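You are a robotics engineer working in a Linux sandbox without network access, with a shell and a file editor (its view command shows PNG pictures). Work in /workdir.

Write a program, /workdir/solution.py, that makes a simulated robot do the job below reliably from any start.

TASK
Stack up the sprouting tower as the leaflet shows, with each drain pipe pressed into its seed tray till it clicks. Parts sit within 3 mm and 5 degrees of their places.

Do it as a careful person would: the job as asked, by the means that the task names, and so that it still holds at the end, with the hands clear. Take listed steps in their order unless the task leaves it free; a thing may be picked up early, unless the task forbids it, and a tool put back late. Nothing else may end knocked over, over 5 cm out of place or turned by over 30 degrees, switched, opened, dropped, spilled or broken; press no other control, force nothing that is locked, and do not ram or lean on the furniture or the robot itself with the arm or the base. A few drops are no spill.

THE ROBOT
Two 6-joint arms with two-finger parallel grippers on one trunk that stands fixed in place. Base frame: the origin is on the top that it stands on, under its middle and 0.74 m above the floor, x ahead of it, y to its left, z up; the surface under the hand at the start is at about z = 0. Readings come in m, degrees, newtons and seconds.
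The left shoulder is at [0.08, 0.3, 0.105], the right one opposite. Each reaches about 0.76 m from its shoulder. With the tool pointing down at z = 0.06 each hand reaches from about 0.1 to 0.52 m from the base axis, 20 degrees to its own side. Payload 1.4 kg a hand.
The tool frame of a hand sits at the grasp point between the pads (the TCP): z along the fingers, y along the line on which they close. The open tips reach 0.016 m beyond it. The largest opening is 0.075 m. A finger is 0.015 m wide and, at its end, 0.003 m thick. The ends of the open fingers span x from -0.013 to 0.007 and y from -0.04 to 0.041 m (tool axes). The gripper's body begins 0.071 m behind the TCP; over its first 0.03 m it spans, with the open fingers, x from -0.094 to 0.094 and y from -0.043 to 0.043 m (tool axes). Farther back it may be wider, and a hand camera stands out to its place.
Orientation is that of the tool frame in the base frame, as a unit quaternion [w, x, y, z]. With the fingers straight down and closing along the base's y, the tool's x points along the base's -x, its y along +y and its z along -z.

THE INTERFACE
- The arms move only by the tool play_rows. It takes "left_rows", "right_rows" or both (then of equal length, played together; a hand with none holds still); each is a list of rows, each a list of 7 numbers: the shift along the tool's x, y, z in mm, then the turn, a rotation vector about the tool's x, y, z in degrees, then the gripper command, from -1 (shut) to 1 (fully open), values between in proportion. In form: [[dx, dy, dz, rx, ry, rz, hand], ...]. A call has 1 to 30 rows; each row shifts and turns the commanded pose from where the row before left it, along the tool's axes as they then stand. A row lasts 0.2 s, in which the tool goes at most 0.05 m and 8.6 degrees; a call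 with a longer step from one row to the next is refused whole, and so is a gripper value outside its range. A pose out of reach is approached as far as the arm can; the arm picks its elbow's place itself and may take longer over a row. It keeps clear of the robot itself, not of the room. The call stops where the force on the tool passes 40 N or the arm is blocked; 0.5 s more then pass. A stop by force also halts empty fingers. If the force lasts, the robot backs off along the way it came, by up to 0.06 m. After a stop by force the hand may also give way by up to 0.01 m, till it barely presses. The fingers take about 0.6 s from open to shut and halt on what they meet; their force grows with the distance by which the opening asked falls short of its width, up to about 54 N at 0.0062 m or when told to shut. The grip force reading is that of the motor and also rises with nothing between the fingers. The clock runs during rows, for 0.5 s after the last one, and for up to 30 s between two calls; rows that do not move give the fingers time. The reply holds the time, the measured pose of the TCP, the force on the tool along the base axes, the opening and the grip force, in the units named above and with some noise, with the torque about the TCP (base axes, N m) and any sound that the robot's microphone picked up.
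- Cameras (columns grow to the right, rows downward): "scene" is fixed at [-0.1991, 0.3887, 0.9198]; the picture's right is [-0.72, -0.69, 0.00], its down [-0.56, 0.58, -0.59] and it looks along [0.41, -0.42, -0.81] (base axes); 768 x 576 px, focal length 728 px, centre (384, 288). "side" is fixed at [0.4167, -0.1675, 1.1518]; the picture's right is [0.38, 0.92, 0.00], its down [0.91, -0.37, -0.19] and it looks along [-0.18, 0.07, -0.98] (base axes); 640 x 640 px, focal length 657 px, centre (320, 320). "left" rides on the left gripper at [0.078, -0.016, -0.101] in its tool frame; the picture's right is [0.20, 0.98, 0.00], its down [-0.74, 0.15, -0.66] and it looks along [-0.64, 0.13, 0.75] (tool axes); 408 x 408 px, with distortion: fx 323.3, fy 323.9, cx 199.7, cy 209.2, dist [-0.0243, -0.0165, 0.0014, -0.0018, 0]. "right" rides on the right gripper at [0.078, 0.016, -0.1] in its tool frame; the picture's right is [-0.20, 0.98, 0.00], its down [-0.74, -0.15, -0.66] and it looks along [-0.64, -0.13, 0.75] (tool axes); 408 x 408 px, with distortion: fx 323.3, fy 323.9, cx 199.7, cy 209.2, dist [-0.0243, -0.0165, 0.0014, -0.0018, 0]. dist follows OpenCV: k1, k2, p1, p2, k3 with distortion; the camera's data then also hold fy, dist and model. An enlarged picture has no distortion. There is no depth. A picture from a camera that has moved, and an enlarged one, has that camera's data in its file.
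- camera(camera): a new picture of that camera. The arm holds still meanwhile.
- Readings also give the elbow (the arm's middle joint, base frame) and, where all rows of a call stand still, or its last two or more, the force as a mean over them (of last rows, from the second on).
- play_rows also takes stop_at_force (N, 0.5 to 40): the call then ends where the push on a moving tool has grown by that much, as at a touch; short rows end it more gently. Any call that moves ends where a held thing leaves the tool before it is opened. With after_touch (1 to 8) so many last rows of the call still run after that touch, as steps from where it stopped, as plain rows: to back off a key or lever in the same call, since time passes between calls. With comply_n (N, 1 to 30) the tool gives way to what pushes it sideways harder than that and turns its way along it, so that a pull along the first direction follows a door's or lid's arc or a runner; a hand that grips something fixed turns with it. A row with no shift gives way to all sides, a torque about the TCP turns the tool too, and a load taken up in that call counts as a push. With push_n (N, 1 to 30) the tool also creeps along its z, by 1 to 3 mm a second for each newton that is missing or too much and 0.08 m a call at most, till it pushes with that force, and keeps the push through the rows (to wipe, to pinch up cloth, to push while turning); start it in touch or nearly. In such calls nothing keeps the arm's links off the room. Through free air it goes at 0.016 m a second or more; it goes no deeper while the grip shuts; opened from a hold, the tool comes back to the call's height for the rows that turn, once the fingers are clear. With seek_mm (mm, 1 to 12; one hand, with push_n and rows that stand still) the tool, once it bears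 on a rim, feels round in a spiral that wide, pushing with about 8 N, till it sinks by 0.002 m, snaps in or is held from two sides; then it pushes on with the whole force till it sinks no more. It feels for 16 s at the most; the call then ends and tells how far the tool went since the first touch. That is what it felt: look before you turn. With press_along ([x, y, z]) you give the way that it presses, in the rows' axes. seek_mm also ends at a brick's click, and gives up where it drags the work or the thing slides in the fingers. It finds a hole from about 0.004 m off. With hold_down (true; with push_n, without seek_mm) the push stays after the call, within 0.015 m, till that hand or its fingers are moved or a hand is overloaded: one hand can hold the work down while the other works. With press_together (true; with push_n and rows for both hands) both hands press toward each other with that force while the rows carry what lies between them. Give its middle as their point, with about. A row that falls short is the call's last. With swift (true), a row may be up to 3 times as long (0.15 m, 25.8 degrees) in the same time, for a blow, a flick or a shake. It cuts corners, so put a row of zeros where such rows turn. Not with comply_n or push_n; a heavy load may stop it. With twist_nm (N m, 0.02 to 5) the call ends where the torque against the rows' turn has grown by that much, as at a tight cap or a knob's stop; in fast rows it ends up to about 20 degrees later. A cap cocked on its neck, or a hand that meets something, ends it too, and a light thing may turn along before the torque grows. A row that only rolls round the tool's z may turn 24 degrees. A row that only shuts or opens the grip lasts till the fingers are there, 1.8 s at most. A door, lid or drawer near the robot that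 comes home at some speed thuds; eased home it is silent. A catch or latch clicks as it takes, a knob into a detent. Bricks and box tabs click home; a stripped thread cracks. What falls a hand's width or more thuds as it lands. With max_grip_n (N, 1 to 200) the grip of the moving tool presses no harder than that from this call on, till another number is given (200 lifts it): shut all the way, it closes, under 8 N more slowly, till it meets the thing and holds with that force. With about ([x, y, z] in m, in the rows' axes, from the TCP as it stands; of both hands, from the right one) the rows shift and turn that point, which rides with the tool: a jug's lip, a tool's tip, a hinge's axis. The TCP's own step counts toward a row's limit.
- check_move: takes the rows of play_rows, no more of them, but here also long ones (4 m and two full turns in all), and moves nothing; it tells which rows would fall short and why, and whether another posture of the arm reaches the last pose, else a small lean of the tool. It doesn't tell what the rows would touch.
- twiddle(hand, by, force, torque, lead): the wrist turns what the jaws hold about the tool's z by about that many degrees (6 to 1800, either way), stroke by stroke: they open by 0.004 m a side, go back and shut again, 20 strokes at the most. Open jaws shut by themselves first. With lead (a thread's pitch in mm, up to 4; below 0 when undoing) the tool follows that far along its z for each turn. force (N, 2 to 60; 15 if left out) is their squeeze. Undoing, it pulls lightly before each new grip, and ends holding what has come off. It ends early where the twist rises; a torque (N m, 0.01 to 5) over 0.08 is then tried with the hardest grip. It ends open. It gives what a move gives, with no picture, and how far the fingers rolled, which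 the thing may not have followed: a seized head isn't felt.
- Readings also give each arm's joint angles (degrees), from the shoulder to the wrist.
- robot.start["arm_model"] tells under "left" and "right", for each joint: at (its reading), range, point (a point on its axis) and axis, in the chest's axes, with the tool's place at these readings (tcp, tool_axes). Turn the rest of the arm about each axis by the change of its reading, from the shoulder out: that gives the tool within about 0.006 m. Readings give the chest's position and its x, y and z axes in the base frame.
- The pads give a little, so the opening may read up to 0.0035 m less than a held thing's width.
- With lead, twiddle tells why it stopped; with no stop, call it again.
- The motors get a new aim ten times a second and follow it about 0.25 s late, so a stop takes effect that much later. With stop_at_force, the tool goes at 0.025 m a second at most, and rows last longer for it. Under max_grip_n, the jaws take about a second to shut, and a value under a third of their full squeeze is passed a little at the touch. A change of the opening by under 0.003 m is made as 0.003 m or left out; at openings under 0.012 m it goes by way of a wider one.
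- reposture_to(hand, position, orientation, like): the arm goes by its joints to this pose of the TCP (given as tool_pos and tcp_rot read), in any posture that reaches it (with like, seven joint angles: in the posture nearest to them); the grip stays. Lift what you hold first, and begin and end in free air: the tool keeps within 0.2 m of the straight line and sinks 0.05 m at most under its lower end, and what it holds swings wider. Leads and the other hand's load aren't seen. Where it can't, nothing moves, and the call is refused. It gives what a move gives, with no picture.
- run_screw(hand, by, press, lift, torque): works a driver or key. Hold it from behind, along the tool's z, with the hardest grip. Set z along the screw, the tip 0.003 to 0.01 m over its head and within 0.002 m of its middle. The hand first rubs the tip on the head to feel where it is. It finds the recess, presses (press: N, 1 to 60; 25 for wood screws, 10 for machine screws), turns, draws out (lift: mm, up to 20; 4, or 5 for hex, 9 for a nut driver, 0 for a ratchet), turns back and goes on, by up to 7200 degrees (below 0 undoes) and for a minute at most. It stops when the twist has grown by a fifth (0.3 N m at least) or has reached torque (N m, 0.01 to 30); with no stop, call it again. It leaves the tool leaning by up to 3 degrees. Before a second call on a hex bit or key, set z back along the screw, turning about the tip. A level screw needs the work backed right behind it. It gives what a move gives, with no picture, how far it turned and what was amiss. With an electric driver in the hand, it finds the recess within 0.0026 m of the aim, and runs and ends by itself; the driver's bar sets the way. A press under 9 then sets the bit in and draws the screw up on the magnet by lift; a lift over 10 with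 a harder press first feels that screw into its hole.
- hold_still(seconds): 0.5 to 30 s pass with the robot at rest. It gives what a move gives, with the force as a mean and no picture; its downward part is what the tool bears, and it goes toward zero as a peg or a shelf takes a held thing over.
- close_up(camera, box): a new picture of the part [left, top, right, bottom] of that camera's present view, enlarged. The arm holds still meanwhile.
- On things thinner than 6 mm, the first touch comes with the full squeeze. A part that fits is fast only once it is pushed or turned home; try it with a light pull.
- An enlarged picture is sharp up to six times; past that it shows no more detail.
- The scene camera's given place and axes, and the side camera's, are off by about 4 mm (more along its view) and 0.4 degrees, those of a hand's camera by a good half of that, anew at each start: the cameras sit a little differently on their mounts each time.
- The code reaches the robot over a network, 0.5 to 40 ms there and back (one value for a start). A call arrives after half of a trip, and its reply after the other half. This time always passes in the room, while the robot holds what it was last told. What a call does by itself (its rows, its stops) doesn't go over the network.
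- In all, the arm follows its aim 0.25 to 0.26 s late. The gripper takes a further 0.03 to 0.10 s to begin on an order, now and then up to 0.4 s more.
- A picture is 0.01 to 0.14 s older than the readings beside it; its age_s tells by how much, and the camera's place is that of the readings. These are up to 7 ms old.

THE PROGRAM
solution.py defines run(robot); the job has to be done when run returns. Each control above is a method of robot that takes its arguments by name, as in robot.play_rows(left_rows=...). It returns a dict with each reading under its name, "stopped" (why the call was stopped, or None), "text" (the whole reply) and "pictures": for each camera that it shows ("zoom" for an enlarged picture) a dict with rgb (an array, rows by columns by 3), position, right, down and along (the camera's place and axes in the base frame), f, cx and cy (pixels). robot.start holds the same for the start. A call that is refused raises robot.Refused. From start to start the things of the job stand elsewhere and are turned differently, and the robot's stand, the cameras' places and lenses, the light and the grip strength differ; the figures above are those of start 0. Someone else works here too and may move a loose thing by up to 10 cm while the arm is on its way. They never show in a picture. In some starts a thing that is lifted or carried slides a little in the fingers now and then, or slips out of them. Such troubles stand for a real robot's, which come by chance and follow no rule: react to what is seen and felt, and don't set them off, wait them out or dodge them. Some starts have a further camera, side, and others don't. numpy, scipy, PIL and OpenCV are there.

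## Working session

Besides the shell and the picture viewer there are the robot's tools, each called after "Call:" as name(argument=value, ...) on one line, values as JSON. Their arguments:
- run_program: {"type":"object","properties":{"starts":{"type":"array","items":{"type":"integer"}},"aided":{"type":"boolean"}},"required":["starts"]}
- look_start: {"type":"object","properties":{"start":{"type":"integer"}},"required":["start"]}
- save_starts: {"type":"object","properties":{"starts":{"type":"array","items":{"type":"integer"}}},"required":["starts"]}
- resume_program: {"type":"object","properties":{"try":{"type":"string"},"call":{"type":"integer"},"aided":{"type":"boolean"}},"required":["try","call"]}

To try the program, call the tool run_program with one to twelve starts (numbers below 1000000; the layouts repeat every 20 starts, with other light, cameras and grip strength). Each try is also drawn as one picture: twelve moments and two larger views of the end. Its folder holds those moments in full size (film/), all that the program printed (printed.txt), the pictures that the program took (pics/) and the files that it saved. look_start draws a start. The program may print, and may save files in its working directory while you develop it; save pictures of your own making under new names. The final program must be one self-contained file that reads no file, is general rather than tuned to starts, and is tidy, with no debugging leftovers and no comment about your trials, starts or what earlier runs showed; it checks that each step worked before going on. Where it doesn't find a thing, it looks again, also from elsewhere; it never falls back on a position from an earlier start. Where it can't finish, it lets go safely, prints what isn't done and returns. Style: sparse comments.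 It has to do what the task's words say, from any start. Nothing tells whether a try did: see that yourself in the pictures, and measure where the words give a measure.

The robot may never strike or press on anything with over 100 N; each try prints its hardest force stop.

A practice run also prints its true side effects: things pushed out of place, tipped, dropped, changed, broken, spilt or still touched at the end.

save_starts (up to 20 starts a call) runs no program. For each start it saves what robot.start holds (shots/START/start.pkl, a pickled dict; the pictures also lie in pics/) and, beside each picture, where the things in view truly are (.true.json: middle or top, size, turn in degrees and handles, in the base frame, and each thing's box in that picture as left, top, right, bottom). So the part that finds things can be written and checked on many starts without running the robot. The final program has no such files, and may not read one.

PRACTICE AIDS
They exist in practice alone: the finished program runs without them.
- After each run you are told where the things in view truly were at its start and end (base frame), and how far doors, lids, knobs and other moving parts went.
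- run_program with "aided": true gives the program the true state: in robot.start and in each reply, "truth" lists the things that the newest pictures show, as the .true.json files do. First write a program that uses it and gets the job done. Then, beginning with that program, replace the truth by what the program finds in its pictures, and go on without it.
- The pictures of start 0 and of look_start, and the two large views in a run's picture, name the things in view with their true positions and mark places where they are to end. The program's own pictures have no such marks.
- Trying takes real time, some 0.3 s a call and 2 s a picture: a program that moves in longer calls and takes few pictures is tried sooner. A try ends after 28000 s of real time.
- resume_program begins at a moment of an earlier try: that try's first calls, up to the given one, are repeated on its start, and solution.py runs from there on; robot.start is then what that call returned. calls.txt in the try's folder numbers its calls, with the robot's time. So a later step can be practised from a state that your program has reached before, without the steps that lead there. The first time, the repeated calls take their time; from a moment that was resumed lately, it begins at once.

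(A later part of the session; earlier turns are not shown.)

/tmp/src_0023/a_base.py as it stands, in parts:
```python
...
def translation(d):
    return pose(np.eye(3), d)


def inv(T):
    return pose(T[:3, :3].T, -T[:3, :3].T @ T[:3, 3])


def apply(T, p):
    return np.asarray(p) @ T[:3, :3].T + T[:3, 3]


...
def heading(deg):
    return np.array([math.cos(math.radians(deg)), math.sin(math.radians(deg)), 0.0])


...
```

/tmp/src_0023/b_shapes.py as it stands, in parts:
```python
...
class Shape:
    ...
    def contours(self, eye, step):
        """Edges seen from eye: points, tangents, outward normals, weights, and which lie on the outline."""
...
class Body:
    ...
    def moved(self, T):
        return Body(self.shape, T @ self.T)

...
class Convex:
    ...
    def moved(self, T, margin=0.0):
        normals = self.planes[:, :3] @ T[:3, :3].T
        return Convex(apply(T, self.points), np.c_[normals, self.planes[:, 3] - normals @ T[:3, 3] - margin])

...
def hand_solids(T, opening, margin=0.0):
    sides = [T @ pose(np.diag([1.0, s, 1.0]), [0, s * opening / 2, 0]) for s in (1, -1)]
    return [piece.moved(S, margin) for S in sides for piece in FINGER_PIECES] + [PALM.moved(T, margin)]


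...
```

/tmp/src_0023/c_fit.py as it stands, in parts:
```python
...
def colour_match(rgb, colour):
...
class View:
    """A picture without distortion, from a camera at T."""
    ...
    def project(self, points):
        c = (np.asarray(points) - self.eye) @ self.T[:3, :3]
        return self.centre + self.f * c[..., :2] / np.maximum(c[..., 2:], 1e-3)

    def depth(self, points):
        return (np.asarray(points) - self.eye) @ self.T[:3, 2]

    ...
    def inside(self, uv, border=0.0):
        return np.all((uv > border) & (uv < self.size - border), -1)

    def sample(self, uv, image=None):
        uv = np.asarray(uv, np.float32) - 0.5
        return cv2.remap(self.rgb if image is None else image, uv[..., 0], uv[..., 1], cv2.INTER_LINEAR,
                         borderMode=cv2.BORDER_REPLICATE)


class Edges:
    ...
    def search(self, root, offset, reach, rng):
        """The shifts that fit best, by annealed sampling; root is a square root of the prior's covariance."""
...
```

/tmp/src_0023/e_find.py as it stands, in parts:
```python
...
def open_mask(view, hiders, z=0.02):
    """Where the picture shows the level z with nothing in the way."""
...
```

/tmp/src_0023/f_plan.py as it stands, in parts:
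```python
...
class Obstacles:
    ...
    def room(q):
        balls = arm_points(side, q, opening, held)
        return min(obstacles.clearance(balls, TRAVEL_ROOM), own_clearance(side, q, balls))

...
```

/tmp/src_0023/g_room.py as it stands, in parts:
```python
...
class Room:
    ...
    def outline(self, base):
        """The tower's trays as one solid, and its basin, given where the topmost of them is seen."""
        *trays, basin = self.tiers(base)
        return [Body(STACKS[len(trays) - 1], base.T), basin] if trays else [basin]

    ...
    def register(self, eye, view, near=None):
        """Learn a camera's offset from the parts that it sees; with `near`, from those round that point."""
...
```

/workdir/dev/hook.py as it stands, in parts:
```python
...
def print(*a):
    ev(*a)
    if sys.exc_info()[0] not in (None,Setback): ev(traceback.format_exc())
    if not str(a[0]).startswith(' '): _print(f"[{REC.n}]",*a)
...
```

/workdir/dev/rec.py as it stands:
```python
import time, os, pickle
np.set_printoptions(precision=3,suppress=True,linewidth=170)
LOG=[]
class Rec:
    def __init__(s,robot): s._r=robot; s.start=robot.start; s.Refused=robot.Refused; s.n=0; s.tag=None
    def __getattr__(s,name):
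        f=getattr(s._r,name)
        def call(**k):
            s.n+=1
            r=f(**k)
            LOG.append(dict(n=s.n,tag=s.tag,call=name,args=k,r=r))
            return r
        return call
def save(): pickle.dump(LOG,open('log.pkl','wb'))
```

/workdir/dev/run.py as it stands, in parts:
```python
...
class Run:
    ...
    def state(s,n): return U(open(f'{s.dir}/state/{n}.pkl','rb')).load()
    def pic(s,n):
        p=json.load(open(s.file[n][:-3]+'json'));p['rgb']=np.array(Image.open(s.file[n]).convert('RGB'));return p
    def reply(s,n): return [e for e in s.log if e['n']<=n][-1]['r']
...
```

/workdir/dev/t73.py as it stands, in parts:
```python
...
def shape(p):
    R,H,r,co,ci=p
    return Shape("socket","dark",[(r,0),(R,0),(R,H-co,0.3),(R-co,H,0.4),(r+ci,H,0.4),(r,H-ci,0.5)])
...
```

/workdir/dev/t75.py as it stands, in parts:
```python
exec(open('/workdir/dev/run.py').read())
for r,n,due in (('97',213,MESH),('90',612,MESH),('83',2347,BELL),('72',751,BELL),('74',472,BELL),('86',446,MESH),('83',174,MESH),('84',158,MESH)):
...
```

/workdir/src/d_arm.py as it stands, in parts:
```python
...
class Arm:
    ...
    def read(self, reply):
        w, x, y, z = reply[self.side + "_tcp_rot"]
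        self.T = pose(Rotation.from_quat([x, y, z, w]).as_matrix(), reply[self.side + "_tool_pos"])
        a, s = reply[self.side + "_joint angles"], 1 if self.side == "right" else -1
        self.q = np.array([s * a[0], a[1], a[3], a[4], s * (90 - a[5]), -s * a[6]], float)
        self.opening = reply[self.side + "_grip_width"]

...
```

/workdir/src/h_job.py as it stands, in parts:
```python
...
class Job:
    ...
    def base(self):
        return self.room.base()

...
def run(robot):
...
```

```bash
cd /workdir; cat > /tmp/t.py <<'E'
import re,glob,numpy as np
np.set_printoptions(precision=0,suppress=True,linewidth=170)
V=lambda s:np.array(s.split(),float)*1e3
rows=[]
for d in sorted(glob.glob('/workdir/runs/02[034]*')):
    st=None;prior={'left':np.zeros(3),'right':np.zeros(3)}
    for l in open(d+'/events.txt'):
        m=re.search(r'offsets \[(.*?)\] \[(.*?)\]',l)
        if m: prior={'left':V(m[1]),'right':V(m[2])}
        m=re.search(r'> fetch (\w+)@\[(.*?)\].* (left|right)',l)
        if m: st=dict(run=d[-11:],n=l.split()[0],shape=m[1],map=V(m[2]),arm=m[3],prior=prior[m[3]])
        m=re.search(r'> sight \w+ \w+@\[(.*?)\]',l)
        if m and st and 'exp' not in st: st['exp']=V(m[1])
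        m=re.search(r'< sight \w+@\[(.*?)\]',l)
        if m and st: st['seen']=V(m[1]);rows.append(st);prior[st['arm']]=st['seen']-st['map'];st=None
        if 'gone from' in l and st: print('FAIL',st['run'],st['n'],st['shape'],st['arm'],st['prior'],st['exp']-st['map']);st=None
for small in (0,1):
    R=[r for r in rows if (r['shape'] in('pipe','bell'))==small]
    for name,f in (('total',lambda r:r['seen']-r['map']),('vs prior',lambda r:r['seen']-r['map']-r['prior']),('residual',lambda r:r['seen']-r['exp'])):
        x=np.array([np.linalg.norm(f(r)[:2]) for r in R]);print('small' if small else 'large',name,len(x),np.percentile(x,[50,90,97,99,100]))
    for r in R:
        if np.linalg.norm((r['seen']-r['exp'])[:2])>14: print('   ',r['run'],r['n'],r['shape'],r['arm'],r['prior'],r['exp']-r['map'],r['seen']-r['map'])
E
python3 /tmp/t.py | grep -v "FAIL 024_start94 .[19]"
```

```text
FAIL 020_start81 [905 bell left [-16.  15.  -2.] [-16.  14.   0.]
FAIL 023_start61 [354 pipe left [-19.  21.   1.] [4. 1. 1.]
FAIL 023_start94 [50 tray right [0. 0. 0.] [0. 0. 0.]
FAIL 024_start94 [50 tray right [0. 0. 0.] [0. 0. 0.]
FAIL 024_start94 [567 mesh right [-1. 21.  6.] [-1. 21.  5.]
large total 279 [10. 21. 25. 31. 37.]
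large vs prior 279 [ 7. 17. 23. 27. 28.]
large residual 279 [ 0.  3.  7. 12. 26.]
    024_start32 [637 tray right [3. 1. 3.] [-6.  9.  0.] [-25.   1.   4.]
    024_start68 [693 tray right [ -4. -16.  -4.] [ -4. -16.  -4.] [ 21. -24.  -2.]
    024_start96 [45 tray right [0. 0. 0.] [0. 0. 0.] [ 5. 17. 11.]
small total 256 [11. 25. 33. 35. 45.]
small vs prior 256 [ 5. 14. 23. 29. 32.]
small residual 256 [ 3.  8. 14. 26. 32.]
    020_start87 [685 pipe left [-2. -7.  4.] [-2. -7.  3.] [-21. -26.   8.]
    023_start61 [341 pipe left [0. 0. 0.] [4. 1. 0.] [-19.  21.   1.]
    023_start61 [370 pipe left [-19.  21.   1.] [-10.   3.   0.] [-16.  23.  -2.]
    023_start61 [536 bell left [-10.   3.  -2.] [-7. 15.  0.] [-18.  29.  -4.]
    023_start85 [175 pipe left [0. 0. 0.] [22. 25.  0.] [ 7. 28.  1.]
    023_start93 [687 pipe left [-3. -2. -6.] [-3. -1. -6.] [-4. 14. -8.]
    024_start33 [683 pipe left [ -5. -10.  -6.] [ -4. -11.  -6.] [-5.  3. -8.]
    024_start39 [45 pipe left [0. 0. 0.] [ 5. -7.  0.] [  7. -21.   3.]
    024_start67 [707 pipe left [  5. -10.   3.] [  5. -10.   3.] [-13. -28.   8.]
    024_start68 [78 pipe right [-0.  8.  0.] [0. 8. 0.] [ 13. -21.   7.]
```

```bash
cd /workdir; cat dev/load.py; cat > dev/regset.py <<'E'
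# collects the first looks of all fetches: state, picture, and the offset that was found in the end
exec(open('/workdir/dev/run.py').read())
V=lambda s:np.array(s.split(),float)
def cases(pattern):
  for d in sorted(glob.glob('/workdir/runs/'+pattern)):
    R=Run(d.split('/')[-1]);st=None;ck=None
    for l in open(d+'/events.txt'):
        m=re.search(r'CHECKPOINT add (\d+)',l)
        if m: ck=int(m[1]);first=True
        m=re.search(r'> fetch (\w+)@\[(.*?)\].* (left|right)',l)
        if m: st=dict(R=R,run=d[-11:],shape=m[1],map=V(m[2]),arm=m[3],ck=ck) if first else None;first=False
        m=re.search(r'\[(\d+) .*> sight \w+ \w+@\[(.*?)\]',l)
        if m and st and 'exp' not in st: st['exp']=V(m[2]);st['n']=int(m[1])
        m=re.search(r'< sight \w+@\[(.*?)\]',l)
        if st and (m or 'gone from' in l):
            st['seen']=V(m[1]) if m else None
            job=R.state(st['ck']);arm=getattr(job,st['arm']);arm.read(R.reply(st['n']))
            part=min(job.room.loose,key=lambda b:np.linalg.norm(b.middle-st['map']))
            if np.linalg.norm(part.middle-st['map'])<0.003:
                st.update(job=job,eye=arm,part=part,view=View(R.pic(st['n']),arm.T@arm.mount,hand_solids(arm.T,arm.opening,arm.blind)+[s.moved(translation(arm.offset)) for s in job.room.screens]))
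                yield st
            st=None
E
cat > /tmp/t.py <<'E'
exec(open('/workdir/dev/regset.py').read())
import time
k=0
for c in cases('024_start94'):
    t=time.time();prior=c['eye'].offset.copy();c['job'].room.register(c['eye'],c['view'],c['part'].middle)
    print(c['run'],c['n'],c['shape'],np.round(prior*1e3),np.round(c['eye'].offset*1e3),np.round((c['exp']-c['map'])*1e3),None if c['seen'] is None else np.round((c['seen']-c['map'])*1e3),round(time.time()-t,1))
E
python3 /tmp/t.py
```

```text
import glob
for _f in sorted(glob.glob('/workdir/src/[a-y]_*.py'))+['/workdir/dev/rec.py','/workdir/dev/draw.py','/workdir/dev/plot.py']: exec(compile(open(_f).read(),_f,'exec'))
024_start94 54 tray [0. 0. 0.] [0. 0. 0.] [0. 0. 0.] None 0.1
024_start94 225 mesh [-1. 21.  9.] [-2.  6.  0.] [-2.  6.  0.] [-2.  6.  5.] 0.1
024_start94 308 bell [-3. 24.  5.] [-9. 31.  0.] [-9. 31.  0.] [-12.  31.   8.] 0.1
024_start94 383 tray [-2. 22.  5.] [-14.  30.   0.] [-14.  31.   0.] [-14.  30.  23.] 0.1
024_start94 468 pipe [0. 0. 0.] [-5.  5.  0.] [-5.  5.  0.] [-10.   5.  -1.] 0.1
024_start94 570 mesh [-1. 21.  6.] [-1. 21.  6.] [-1. 21.  5.] None 0.0
024_start94 665 bell [-3. 23.  5.] [-11.  32.   0.] [-11.  32.   0.] [-13.  32.   8.] 0.0
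024_start94 735 tray [-11.   4.  -0.] [-4. -3.  0.] [-4. -3.  0.] [-4. -3. -2.] 0.1
024_start94 828 pipe [-4. -3. -2.] [-14.  -2.   0.] [-14.  -2.   0.] [-12.   3.   0.] 0.0
024_start94 951 mesh [ 2. 22.  7.] [ 2. 22.  7.] [ 2. 22.  7.] None 0.1
```

```bash
cd /workdir; cat > /tmp/new.py <<'E'
def outline_match(view, body, shifts, free):
    """For each shift, how well the body's outline then runs along the border of its colour."""
    P, _, out, _, outer = body.shape.contours(apply(inv(body.T), view.eye), body.extent / 5)
    P, out = apply(body.T, P[outer]) + shifts[:, None], out[outer] @ body.T[:3, :3].T * min(0.005, body.extent / 4)
    mask = cv2.GaussianBlur(colour_match(view.rgb, body.shape.colour), (0, 0), 0.002 * view.f / max(view.depth(body.middle), 0.1))
    inner, beyond = view.project(P - out), view.project(P + out)
    seen = view.sample(inner, free) * view.inside(inner) * view.inside(beyond) * (view.depth(P) > 0.03)
    return ((view.sample(inner, mask) - view.sample(beyond, mask)) * seen).mean(1)

def rough_offset(room, eye, view, near, A=0.1, B=0.12, blur=1.5, fall=0.12):
    steps = np.linspace(-0.05, 0.05, 41)
    shifts = np.dstack([*np.meshgrid(steps, steps), np.zeros((41, 41))]).reshape(-1, 3)
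    score = -A * (np.linalg.norm(shifts - eye.offset * [1, 1, 0], axis=1) / 0.03) ** 2 - B * (np.linalg.norm(shifts, axis=1) / 0.04) ** 2
    free = open_mask(view, view.hiders)
    for body in room.loose + (room.outline(room.base()) if room.tower else []):
        if view.depth(body.middle) > 0.05 and view.inside(view.project(body.middle), -100):
            match = np.float32(outline_match(view, body, shifts, free)).reshape(41, 41)
            match = cv2.GaussianBlur(cv2.dilate(np.maximum(match, 0), np.ones((3, 3))), (0, 0), blur)
            score += match.ravel() / (1 + (np.linalg.norm(body.middle - near) / fall) ** 2)
    return shifts[score.argmax()]
E
cat > /tmp/t.py <<'E'
exec(open('/workdir/dev/regset.py').read());exec(open('/tmp/new.py').read())
import time
np.set_printoptions(precision=0,suppress=True,linewidth=170)
rng=np.random.default_rng(0);rows=[]
for c in cases(sys.argv[1]):
    room,eye,view,near=c['job'].room,c['eye'],c['view'],c['part'].middle
    true=None if c['seen'] is None else (c['seen']-c['map'])
    prior=eye.offset.copy();res=[]
    for k in range(2):
        p=prior if k==0 or true is None else (true+0.035*heading(rng.uniform(0,360)))*[1,1,0]
        p=np.clip(p,-0.035,0.035)
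        eye.offset=p.copy();room.register(eye,view,near);old=eye.offset
        eye.offset=p.copy();eye.offset=r=rough_offset(room,eye,view,near);room.register(eye,view,near);new=eye.offset
        res+=[old,r,new]
    if true is None: print('NONE',c['run'],c['n'],c['shape'],*[x[:2]*1e3 for x in res[:3]]);continue
    e=[np.linalg.norm((x-true)[:2])*1e3 for x in res];rows.append([c['part'].shape.small]+e)
    if max(e[0],e[2],e[5])>15 : print(c['run'],c['n'],c['shape'],'true',true*1e3,'prior',prior[:2]*1e3,np.array(e))
rows=np.array(rows,float)
for s in (0,1):
    r=rows[rows[:,0]==s,1:];print('small' if s else 'large',len(r));print(np.percentile(r,[50,90,97,100],axis=0))
E
(python3 /tmp/t.py '023*' > /tmp/a.txt &  python3 /tmp/t.py '024*' > /tmp/b.txt; wait); cat /tmp/a.txt /tmp/b.txt
```

```text
023_start61 346 pipe true [-19.  21.   1.] prior [0. 0.] [30. 31. 33.  4. 29. 18.]
023_start61 542 bell true [-18.  29.  -4.] prior [-10.   3.] [17.  7.  3. 15.  7.  3.]
023_start85 180 pipe true [ 7. 28.  1.] prior [0. 0.] [15.  2.  0. 15.  2.  0.]
023_start93 692 pipe true [-4. 14. -8.] prior [-3. -2.] [16.  6.  6. 30. 10. 10.]
NONE 023_start94 54 tray [0. 0.] [-8. 40.] [-19.  32.]
023_start98 40 pipe true [ 5. -1. -5.] prior [0. 0.] [ 4. 10. 12. 27. 15. 15.]
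large 73
[[ 1.  5.  1.  2.  5.  1.]
 [ 2. 10.  3. 35. 13.  3.]
 [ 3. 15.  5. 35. 20.  6.]
 [ 4. 24.  9. 35. 29.  8.]]
small 67
[[ 3.  4.  3. 28.  4.  3.]
 [ 9.  9.  8. 35. 10.  8.]
 [16. 11. 10. 38. 20. 13.]
 [30. 31. 33. 43. 29. 18.]]
024_start32 180 mesh true [ 5. -6. -1.] prior [4. 2.] [ 0.  8.  0. 11. 37. 19.]
024_start33 688 pipe true [-5.  3. -8.] prior [ -5. -10.] [13.  4.  4. 35. 22. 22.]
024_start38 672 pipe true [ 17. -17.  -4.] prior [ 16. -19.] [ 2.  6.  6. 25. 20. 20.]
024_start68 82 pipe true [ 13. -21.   7.] prior [-0.  8.] [32.  3.  1.  4.  3.  1.]
NONE 024_start94 54 tray [0. 0.] [-8. 38.] [-8. 38.]
024_start94 225 mesh true [-2.  6.  5.] prior [-1. 21.] [ 0. 19.  0. 35. 27. 21.]
NONE 024_start94 570 mesh [-1. 21.] [-10. -20.] [-12. -18.]
NONE 024_start94 951 mesh [ 2. 22.] [ 5. 18.] [ 5. 18.]
024_start96 49 tray true [ 5. 17. 11.] prior [0. 0.] [18. 11. 11. 35.  9.  9.]
large 76
[[ 1.  4.  1.  4.  5.  1.]
 [ 2. 11.  3. 35. 13.  3.]
 [ 5. 15. 10. 35. 23.  9.]
 [18. 19. 14. 35. 37. 21.]]
small 69
[[ 3.  3.  3. 27.  3.  3.]
 [ 8.  7.  6. 36.  8.  7.]
 [13. 10.  7. 39. 19. 13.]
 [32. 14.  9. 46. 25. 22.]]
```

```bash
cd /workdir && cat build.sh && wc -l src/*.py solution.py && cat /tmp/new.py && cat /tmp/t.py
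```

```text
cd /workdir; if [ "$1" = final ]; then cat src/*.py | grep -v '^ *print(f\?"   ' > solution.py; else cat src/*.py dev/hook.py > solution.py; fi; python3 -m py_compile solution.py
   140 src/a_base.py
   214 src/b_shapes.py
   280 src/c_fit.py
   251 src/d_arm.py
   191 src/e_find.py
   222 src/f_plan.py
   167 src/g_room.py
   854 src/h_job.py
  2456 solution.py
  4775 total
def outline_match(view, body, shifts, free):
    """For each shift, how well the body's outline then runs along the border of its colour."""
    P, _, out, _, outer = body.shape.contours(apply(inv(body.T), view.eye), body.extent / 5)
    P, out = apply(body.T, P[outer]) + shifts[:, None], out[outer] @ body.T[:3, :3].T * min(0.005, body.extent / 4)
    mask = cv2.GaussianBlur(colour_match(view.rgb, body.shape.colour), (0, 0), 0.002 * view.f / max(view.depth(body.middle), 0.1))
    inner, beyond = view.project(P - out), view.project(P + out)
    seen = view.sample(inner, free) * view.inside(inner) * view.inside(beyond) * (view.depth(P) > 0.03)
    return ((view.sample(inner, mask) - view.sample(beyond, mask)) * seen).mean(1)

def rough_offset(room, eye, view, near, A=0.1, B=0.12, blur=1.5, fall=0.12):
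    steps = np.linspace(-0.05, 0.05, 41)
    shifts = np.dstack([*np.meshgrid(steps, steps), np.zeros((41, 41))]).reshape(-1, 3)
    score = -A * (np.linalg.norm(shifts - eye.offset * [1, 1, 0], axis=1) / 0.03) ** 2 - B * (np.linalg.norm(shifts, axis=1) / 0.04) ** 2
    free = open_mask(view, view.hiders)
    for body in room.loose + (room.outline(room.base()) if room.tower else []):
        if view.depth(body.middle) > 0.05 and view.inside(view.project(body.middle), -100):
            match = np.float32(outline_match(view, body, shifts, free)).reshape(41, 41)
            match = cv2.GaussianBlur(cv2.dilate(np.maximum(match, 0), np.ones((3, 3))), (0, 0), blur)
            score += match.ravel() / (1 + (np.linalg.norm(body.middle - near) / fall) ** 2)
    return shifts[score.argmax()]
exec(open('/workdir/dev/regset.py').read());exec(open('/tmp/new.py').read())
import time
np.set_printoptions(precision=0,suppress=True,linewidth=170)
rng=np.random.default_rng(0);rows=[]
for c in cases(sys.argv[1]):
    room,eye,view,near=c['job'].room,c['eye'],c['view'],c['part'].middle
    true=None if c['seen'] is None else (c['seen']-c['map'])
    prior=eye.offset.copy();res=[]
    for k in range(2):
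        p=prior if k==0 or true is None else (true+0.035*heading(rng.uniform(0,360)))*[1,1,0]
        p=np.clip(p,-0.035,0.035)
        eye.offset=p.copy();room.register(eye,view,near);old=eye.offset
        eye.offset=p.copy();eye.offset=r=rough_offset(room,eye,view,near);room.register(eye,view,near);new=eye.offset
        res+=[old,r,new]
    if true is None: print('NONE',c['run'],c['n'],c['shape'],*[x[:2]*1e3 for x in res[:3]]);continue
    e=[np.linalg.norm((x-true)[:2])*1e3 for x in res];rows.append([c['part'].shape.small]+e)
    if max(e[0],e[2],e[5])>15 : print(c['run'],c['n'],c['shape'],'true',true*1e3,'prior',prior[:2]*1e3,np.array(e))
rows=np.array(rows,float)
for s in (0,1):
    r=rows[rows[:,0]==s,1:];print('small' if s else 'large',len(r));print(np.percentile(r,[50,90,97,100],axis=0))
```

```bash
cd /workdir && cat src/g_room.py
```

```text
# ---------------------------------------------------------------- the map of the room

COUNT = {BASIN: 1, TRAY: 3, PIPE: 3, MESH: 3, BELL: 3, LID: 1}
TABLE = box((-1, 2), (-2, 2), (-0.2, 0))
CLUTTER = box((0.1, 0.7), (-0.8, 0.8), (0, 0.06))
MAST = [bar([0, 0, 0], [0, 0, 0.06], 0.048), bar([-0.01, 0, 0.1], [-0.15, 0, 0.8], 0.033)]
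BOARD = box((-BOARD_HALF, BOARD_HALF), (-BOARD_HALF, BOARD_HALF), (0, BOARD_TOP))
SOCKET = Shape("socket", "dark", [(5.4, 0), (9.4, 0), (9.4, 9, 0.5), (6.4, 9, 0.4), (5.4, 8, 0.5)])
SOCKET_PLACES = [(-0.045, y, BOARD_TOP) for y in (-0.028, -0.072, -0.116)]
STAND = Convex(np.vstack([LEAFLET_FACE, LEAFLET_FACE[[0, 3]] + [0.2, 0, 0]]))
BEHIND_STAND = box((0.22, 0.5), (-1.2, 1.2), (0, 1))
TABLE_END = -0.63  # the table reaches at least this far to the right, and a wall may stand where it ends
BESIDE_BOARD = box((-0.5, 0.5), (0.33, 0.9), (0, 0.1))


def carrying(a, b):
    """The least motion that takes the body a to where b is."""
    R = turn_onto(a.axis, b.axis)
    return pose(R, b.origin - R @ a.origin)


class Room:
    """Where things are, as the first camera that saw them has it."""

    def __init__(self):
        self.loose, self.tower, self.sockets = [], [], []
        self.plates, self.table_end = {}, TABLE_END
        self.supports, self.fixtures, self.screens = [TABLE], [], []

    def find_furniture(self, view, offset):
        free = open_mask(view, view.hiders)
        for name, face, colour, low, high in (("leaflet", LEAFLET_FACE, "white", (0.35, -0.35), (0.68, 0.1)),
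                                              ("tray board", BOARD_FACE, "dark", (0.2, -0.08), (0.5, 0.3)),
                                              ("mesh board", BOARD_FACE, "dark", (0.2, -0.58), (0.5, -0.2))):
            if self.plates.get(name, (None, 0))[1] < 0.3:
                T, quality = find_plate(view, face, colour, free, np.array(low), np.array(high))
                if quality > self.plates.get(name, (None, 0.2 if colour == "white" else 0.1))[1]:
                    self.plates[name] = (shifted(T, -offset * [1, 1, 0]), quality)
        places = {name: T for name, (T, _) in self.plates.items()}
        self.supports = [TABLE] + [BOARD.moved(T) for name, T in places.items() if name != "leaflet"]
        self.table_end = min(self.table_end, table_end(view, free))
        self.fixtures, self.screens = MAST + [box((-1, 1), (-2, self.table_end), (0, 1))], list(MAST)
        if "leaflet" in places:
            self.screens.append(STAND.moved(places["leaflet"], 0.006))
            self.fixtures += [STAND.moved(places["leaflet"], 0.003), BEHIND_STAND.moved(places["leaflet"])]
        if "tray board" in places:
            self.sockets = [body_at(SOCKET, apply(places["tray board"], p)) for p in SOCKET_PLACES]
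            self.fixtures.append(BESIDE_BOARD.moved(places["tray board"]))

    def parts(self, shape):
        return [b for b in self.loose if b.shape is shape]

    def missing(self):
        return [shape for shape, n in COUNT.items() if sum(b.shape is shape for b in self.loose + self.tower) < n]

    def base(self):
        if not self.tower:
            raise Setback("the basin is nowhere to be seen")
        return [b for b in self.tower if b.shape in (BASIN, TRAY)][-1]

    def tiers(self, base):
        """The trays and the basin from the top down, given where the topmost of them is seen."""
        return [b.moved(carrying(self.base(), base)) for b in self.tower[::-1] if b.shape in (BASIN, TRAY)]

    def contents(self, base):
        """What lies in the topmost tray, given where that is seen."""
        return [b.moved(carrying(self.base(), base)) for b in self.tower[self.tower.index(self.base()) + 1:]]

    def outline(self, base):
        """The tower's trays as one solid, and its basin, given where the topmost of them is seen."""
        *trays, basin = self.tiers(base)
        return [Body(STACKS[len(trays) - 1], base.T), basin] if trays else [basin]

    def grounded(self, body, eye):
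        """The body, slid along the line of sight till it rests on the table or a board."""
        ray = (body.middle - eye) / (eye[2] - body.middle[2])
        rings, supports = apply(body.T, body.shape.rings()), Obstacles([TABLE] if body.shape is BASIN else self.supports)
        for drop in np.arange(-0.02, 0.02, 0.0005):
            if supports.clearance(np.c_[rings + ray * drop, np.zeros(len(rings))], 0.001) < 0.0003:
                return body.moved(translation(ray * drop))
        return body

    def recognise(self, eye, view, group, spot, others):
        """Take a closer look at a patch of colour; gives the part that it is, if any."""
        close = eye.look(hull(body_at(group[0], spot, UP, group[0].middle[2]), 0.014), view.hiders)
        options = []
        for shape in group:
            point = close.on_level(close.project(spot), 0.005 + eye.offset[2] + shape.middle[2])
            body = identify(close, shape, point, others, 0.006)
            if body.score > 0.5 and body.seen > 60:
                colour = {TRAY: 0.25, LID: -0.25}.get(shape, 0) * greenness(close, body)
                options.append((body.score + colour, body))
        if options:
            rank, body = max(options, key=lambda o: o[0])
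            if rank > 0.55 and share_seen(close, body) > 0.4:
                return body

    def view(self, eye, hiders):
        return eye.look(None, hiders + [s.moved(translation(eye.offset)) for s in self.screens])

    def in_view(self, eye, view, parts, share):
        """Those of the parts that this view shows: each with its body there and what stands round it."""
        placed = {b: b.moved(translation(eye.offset)) for b in self.loose + self.tower}
        for part in parts:
            others = [body for b, body in placed.items() if b is not part and not b.shape.small]
            if share_seen(view, placed[part], others) > share:
                yield part, placed[part], others

    def register(self, eye, view, near=None):
        """Learn a camera's offset from the parts that it sees; with `near`, from those round that point."""
        offsets = []
        parts = [b for b in self.loose + self.tower[:len(self.tower) == 1] if near is not None or not b.shape.small]
        parts.sort(key=lambda b: 0 if near is None else np.linalg.norm(b.middle - near))
        for part, body, others in self.in_view(eye, view, parts, 0.55):
            if part.shape.small:
                middle = nearest_patch(view, body, 0.25)
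            else:
                seen = fit(body, [view], np.diag([0.012, 0.012, 0.004]), 4, others)
                middle = seen.middle if seen.score > 0.5 else None
            if middle is not None:
                offsets.append((middle - part.middle) * [1, 1, 0])
            if len(offsets) == 5:
                break
        if offsets:
            offsets = np.array(offsets)
            votes = np.exp(-0.5 * (cdist(offsets, offsets) / 0.008) ** 2)
            best = np.argmax(votes.sum(1) - 20 * np.linalg.norm(offsets - eye.offset, axis=1))
            eye.offset = np.clip(votes[best] @ offsets / votes[best].sum(), -0.035, 0.035)

    def forget_moved(self, eye, view):
        for part, body, others in list(self.in_view(eye, view, self.loose + self.tower[:len(self.tower) == 1], 0.65)):
            if part.shape.small:
                there = colour_share(view, body) > 0.35
            else:
                seen = fit(body, [view], 0.004, 3, others)
                there = seen.score > 0.4 and np.linalg.norm(seen.middle - body.middle) < 0.012
            if not there:
                (self.loose if part in self.loose else self.tower).remove(part)

    def search(self, eye, view, wanted, slack=0.0):
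        """Add the wanted kinds of part that this view shows and the map lacks. The view may be off by `slack`."""
        shift = translation(eye.offset)
        for group in ((TRAY, LID), (MESH, BASIN), (BELL,), (PIPE,)):
            if not set(group) & set(wanted) & set(self.missing()):
                continue
            known = [b.moved(shift) for b in self.loose + self.tower]
            free = open_mask(view, view.hiders, -0.004 if group[0].colour == "white" else 0.02)
            for spot in colour_spots(view, group[0], free, known):
                guess = body_at(group[0], spot, UP, group[0].middle[2])
                if set(group) & set(self.missing()) and not any(b.shape in group and self.overlap(guess, b, slack) for b in known):
                    body = self.recognise(eye, view, group, spot, [b for b in known if not b.shape.small])
                    if body is not None and body.shape in self.missing() and not any(self.overlap(body, b, slack) for b in known):
                        known.append(body)
                        self.enter(self.grounded(body.moved(inv(shift)), view.eye - eye.offset))

    def enter(self, body):
        if body.shape is BASIN:
            self.tower = [body_at(BASIN, body.origin * [1, 1, 0])]
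        else:
            self.loose.append(body)

    @staticmethod
    def overlap(a, b, slack=0.0):
        near = 0.011 + slack * (a.shape is b.shape) if a.shape.small or b.shape.small else 0.06
        return np.linalg.norm(a.middle - b.middle) < near
```

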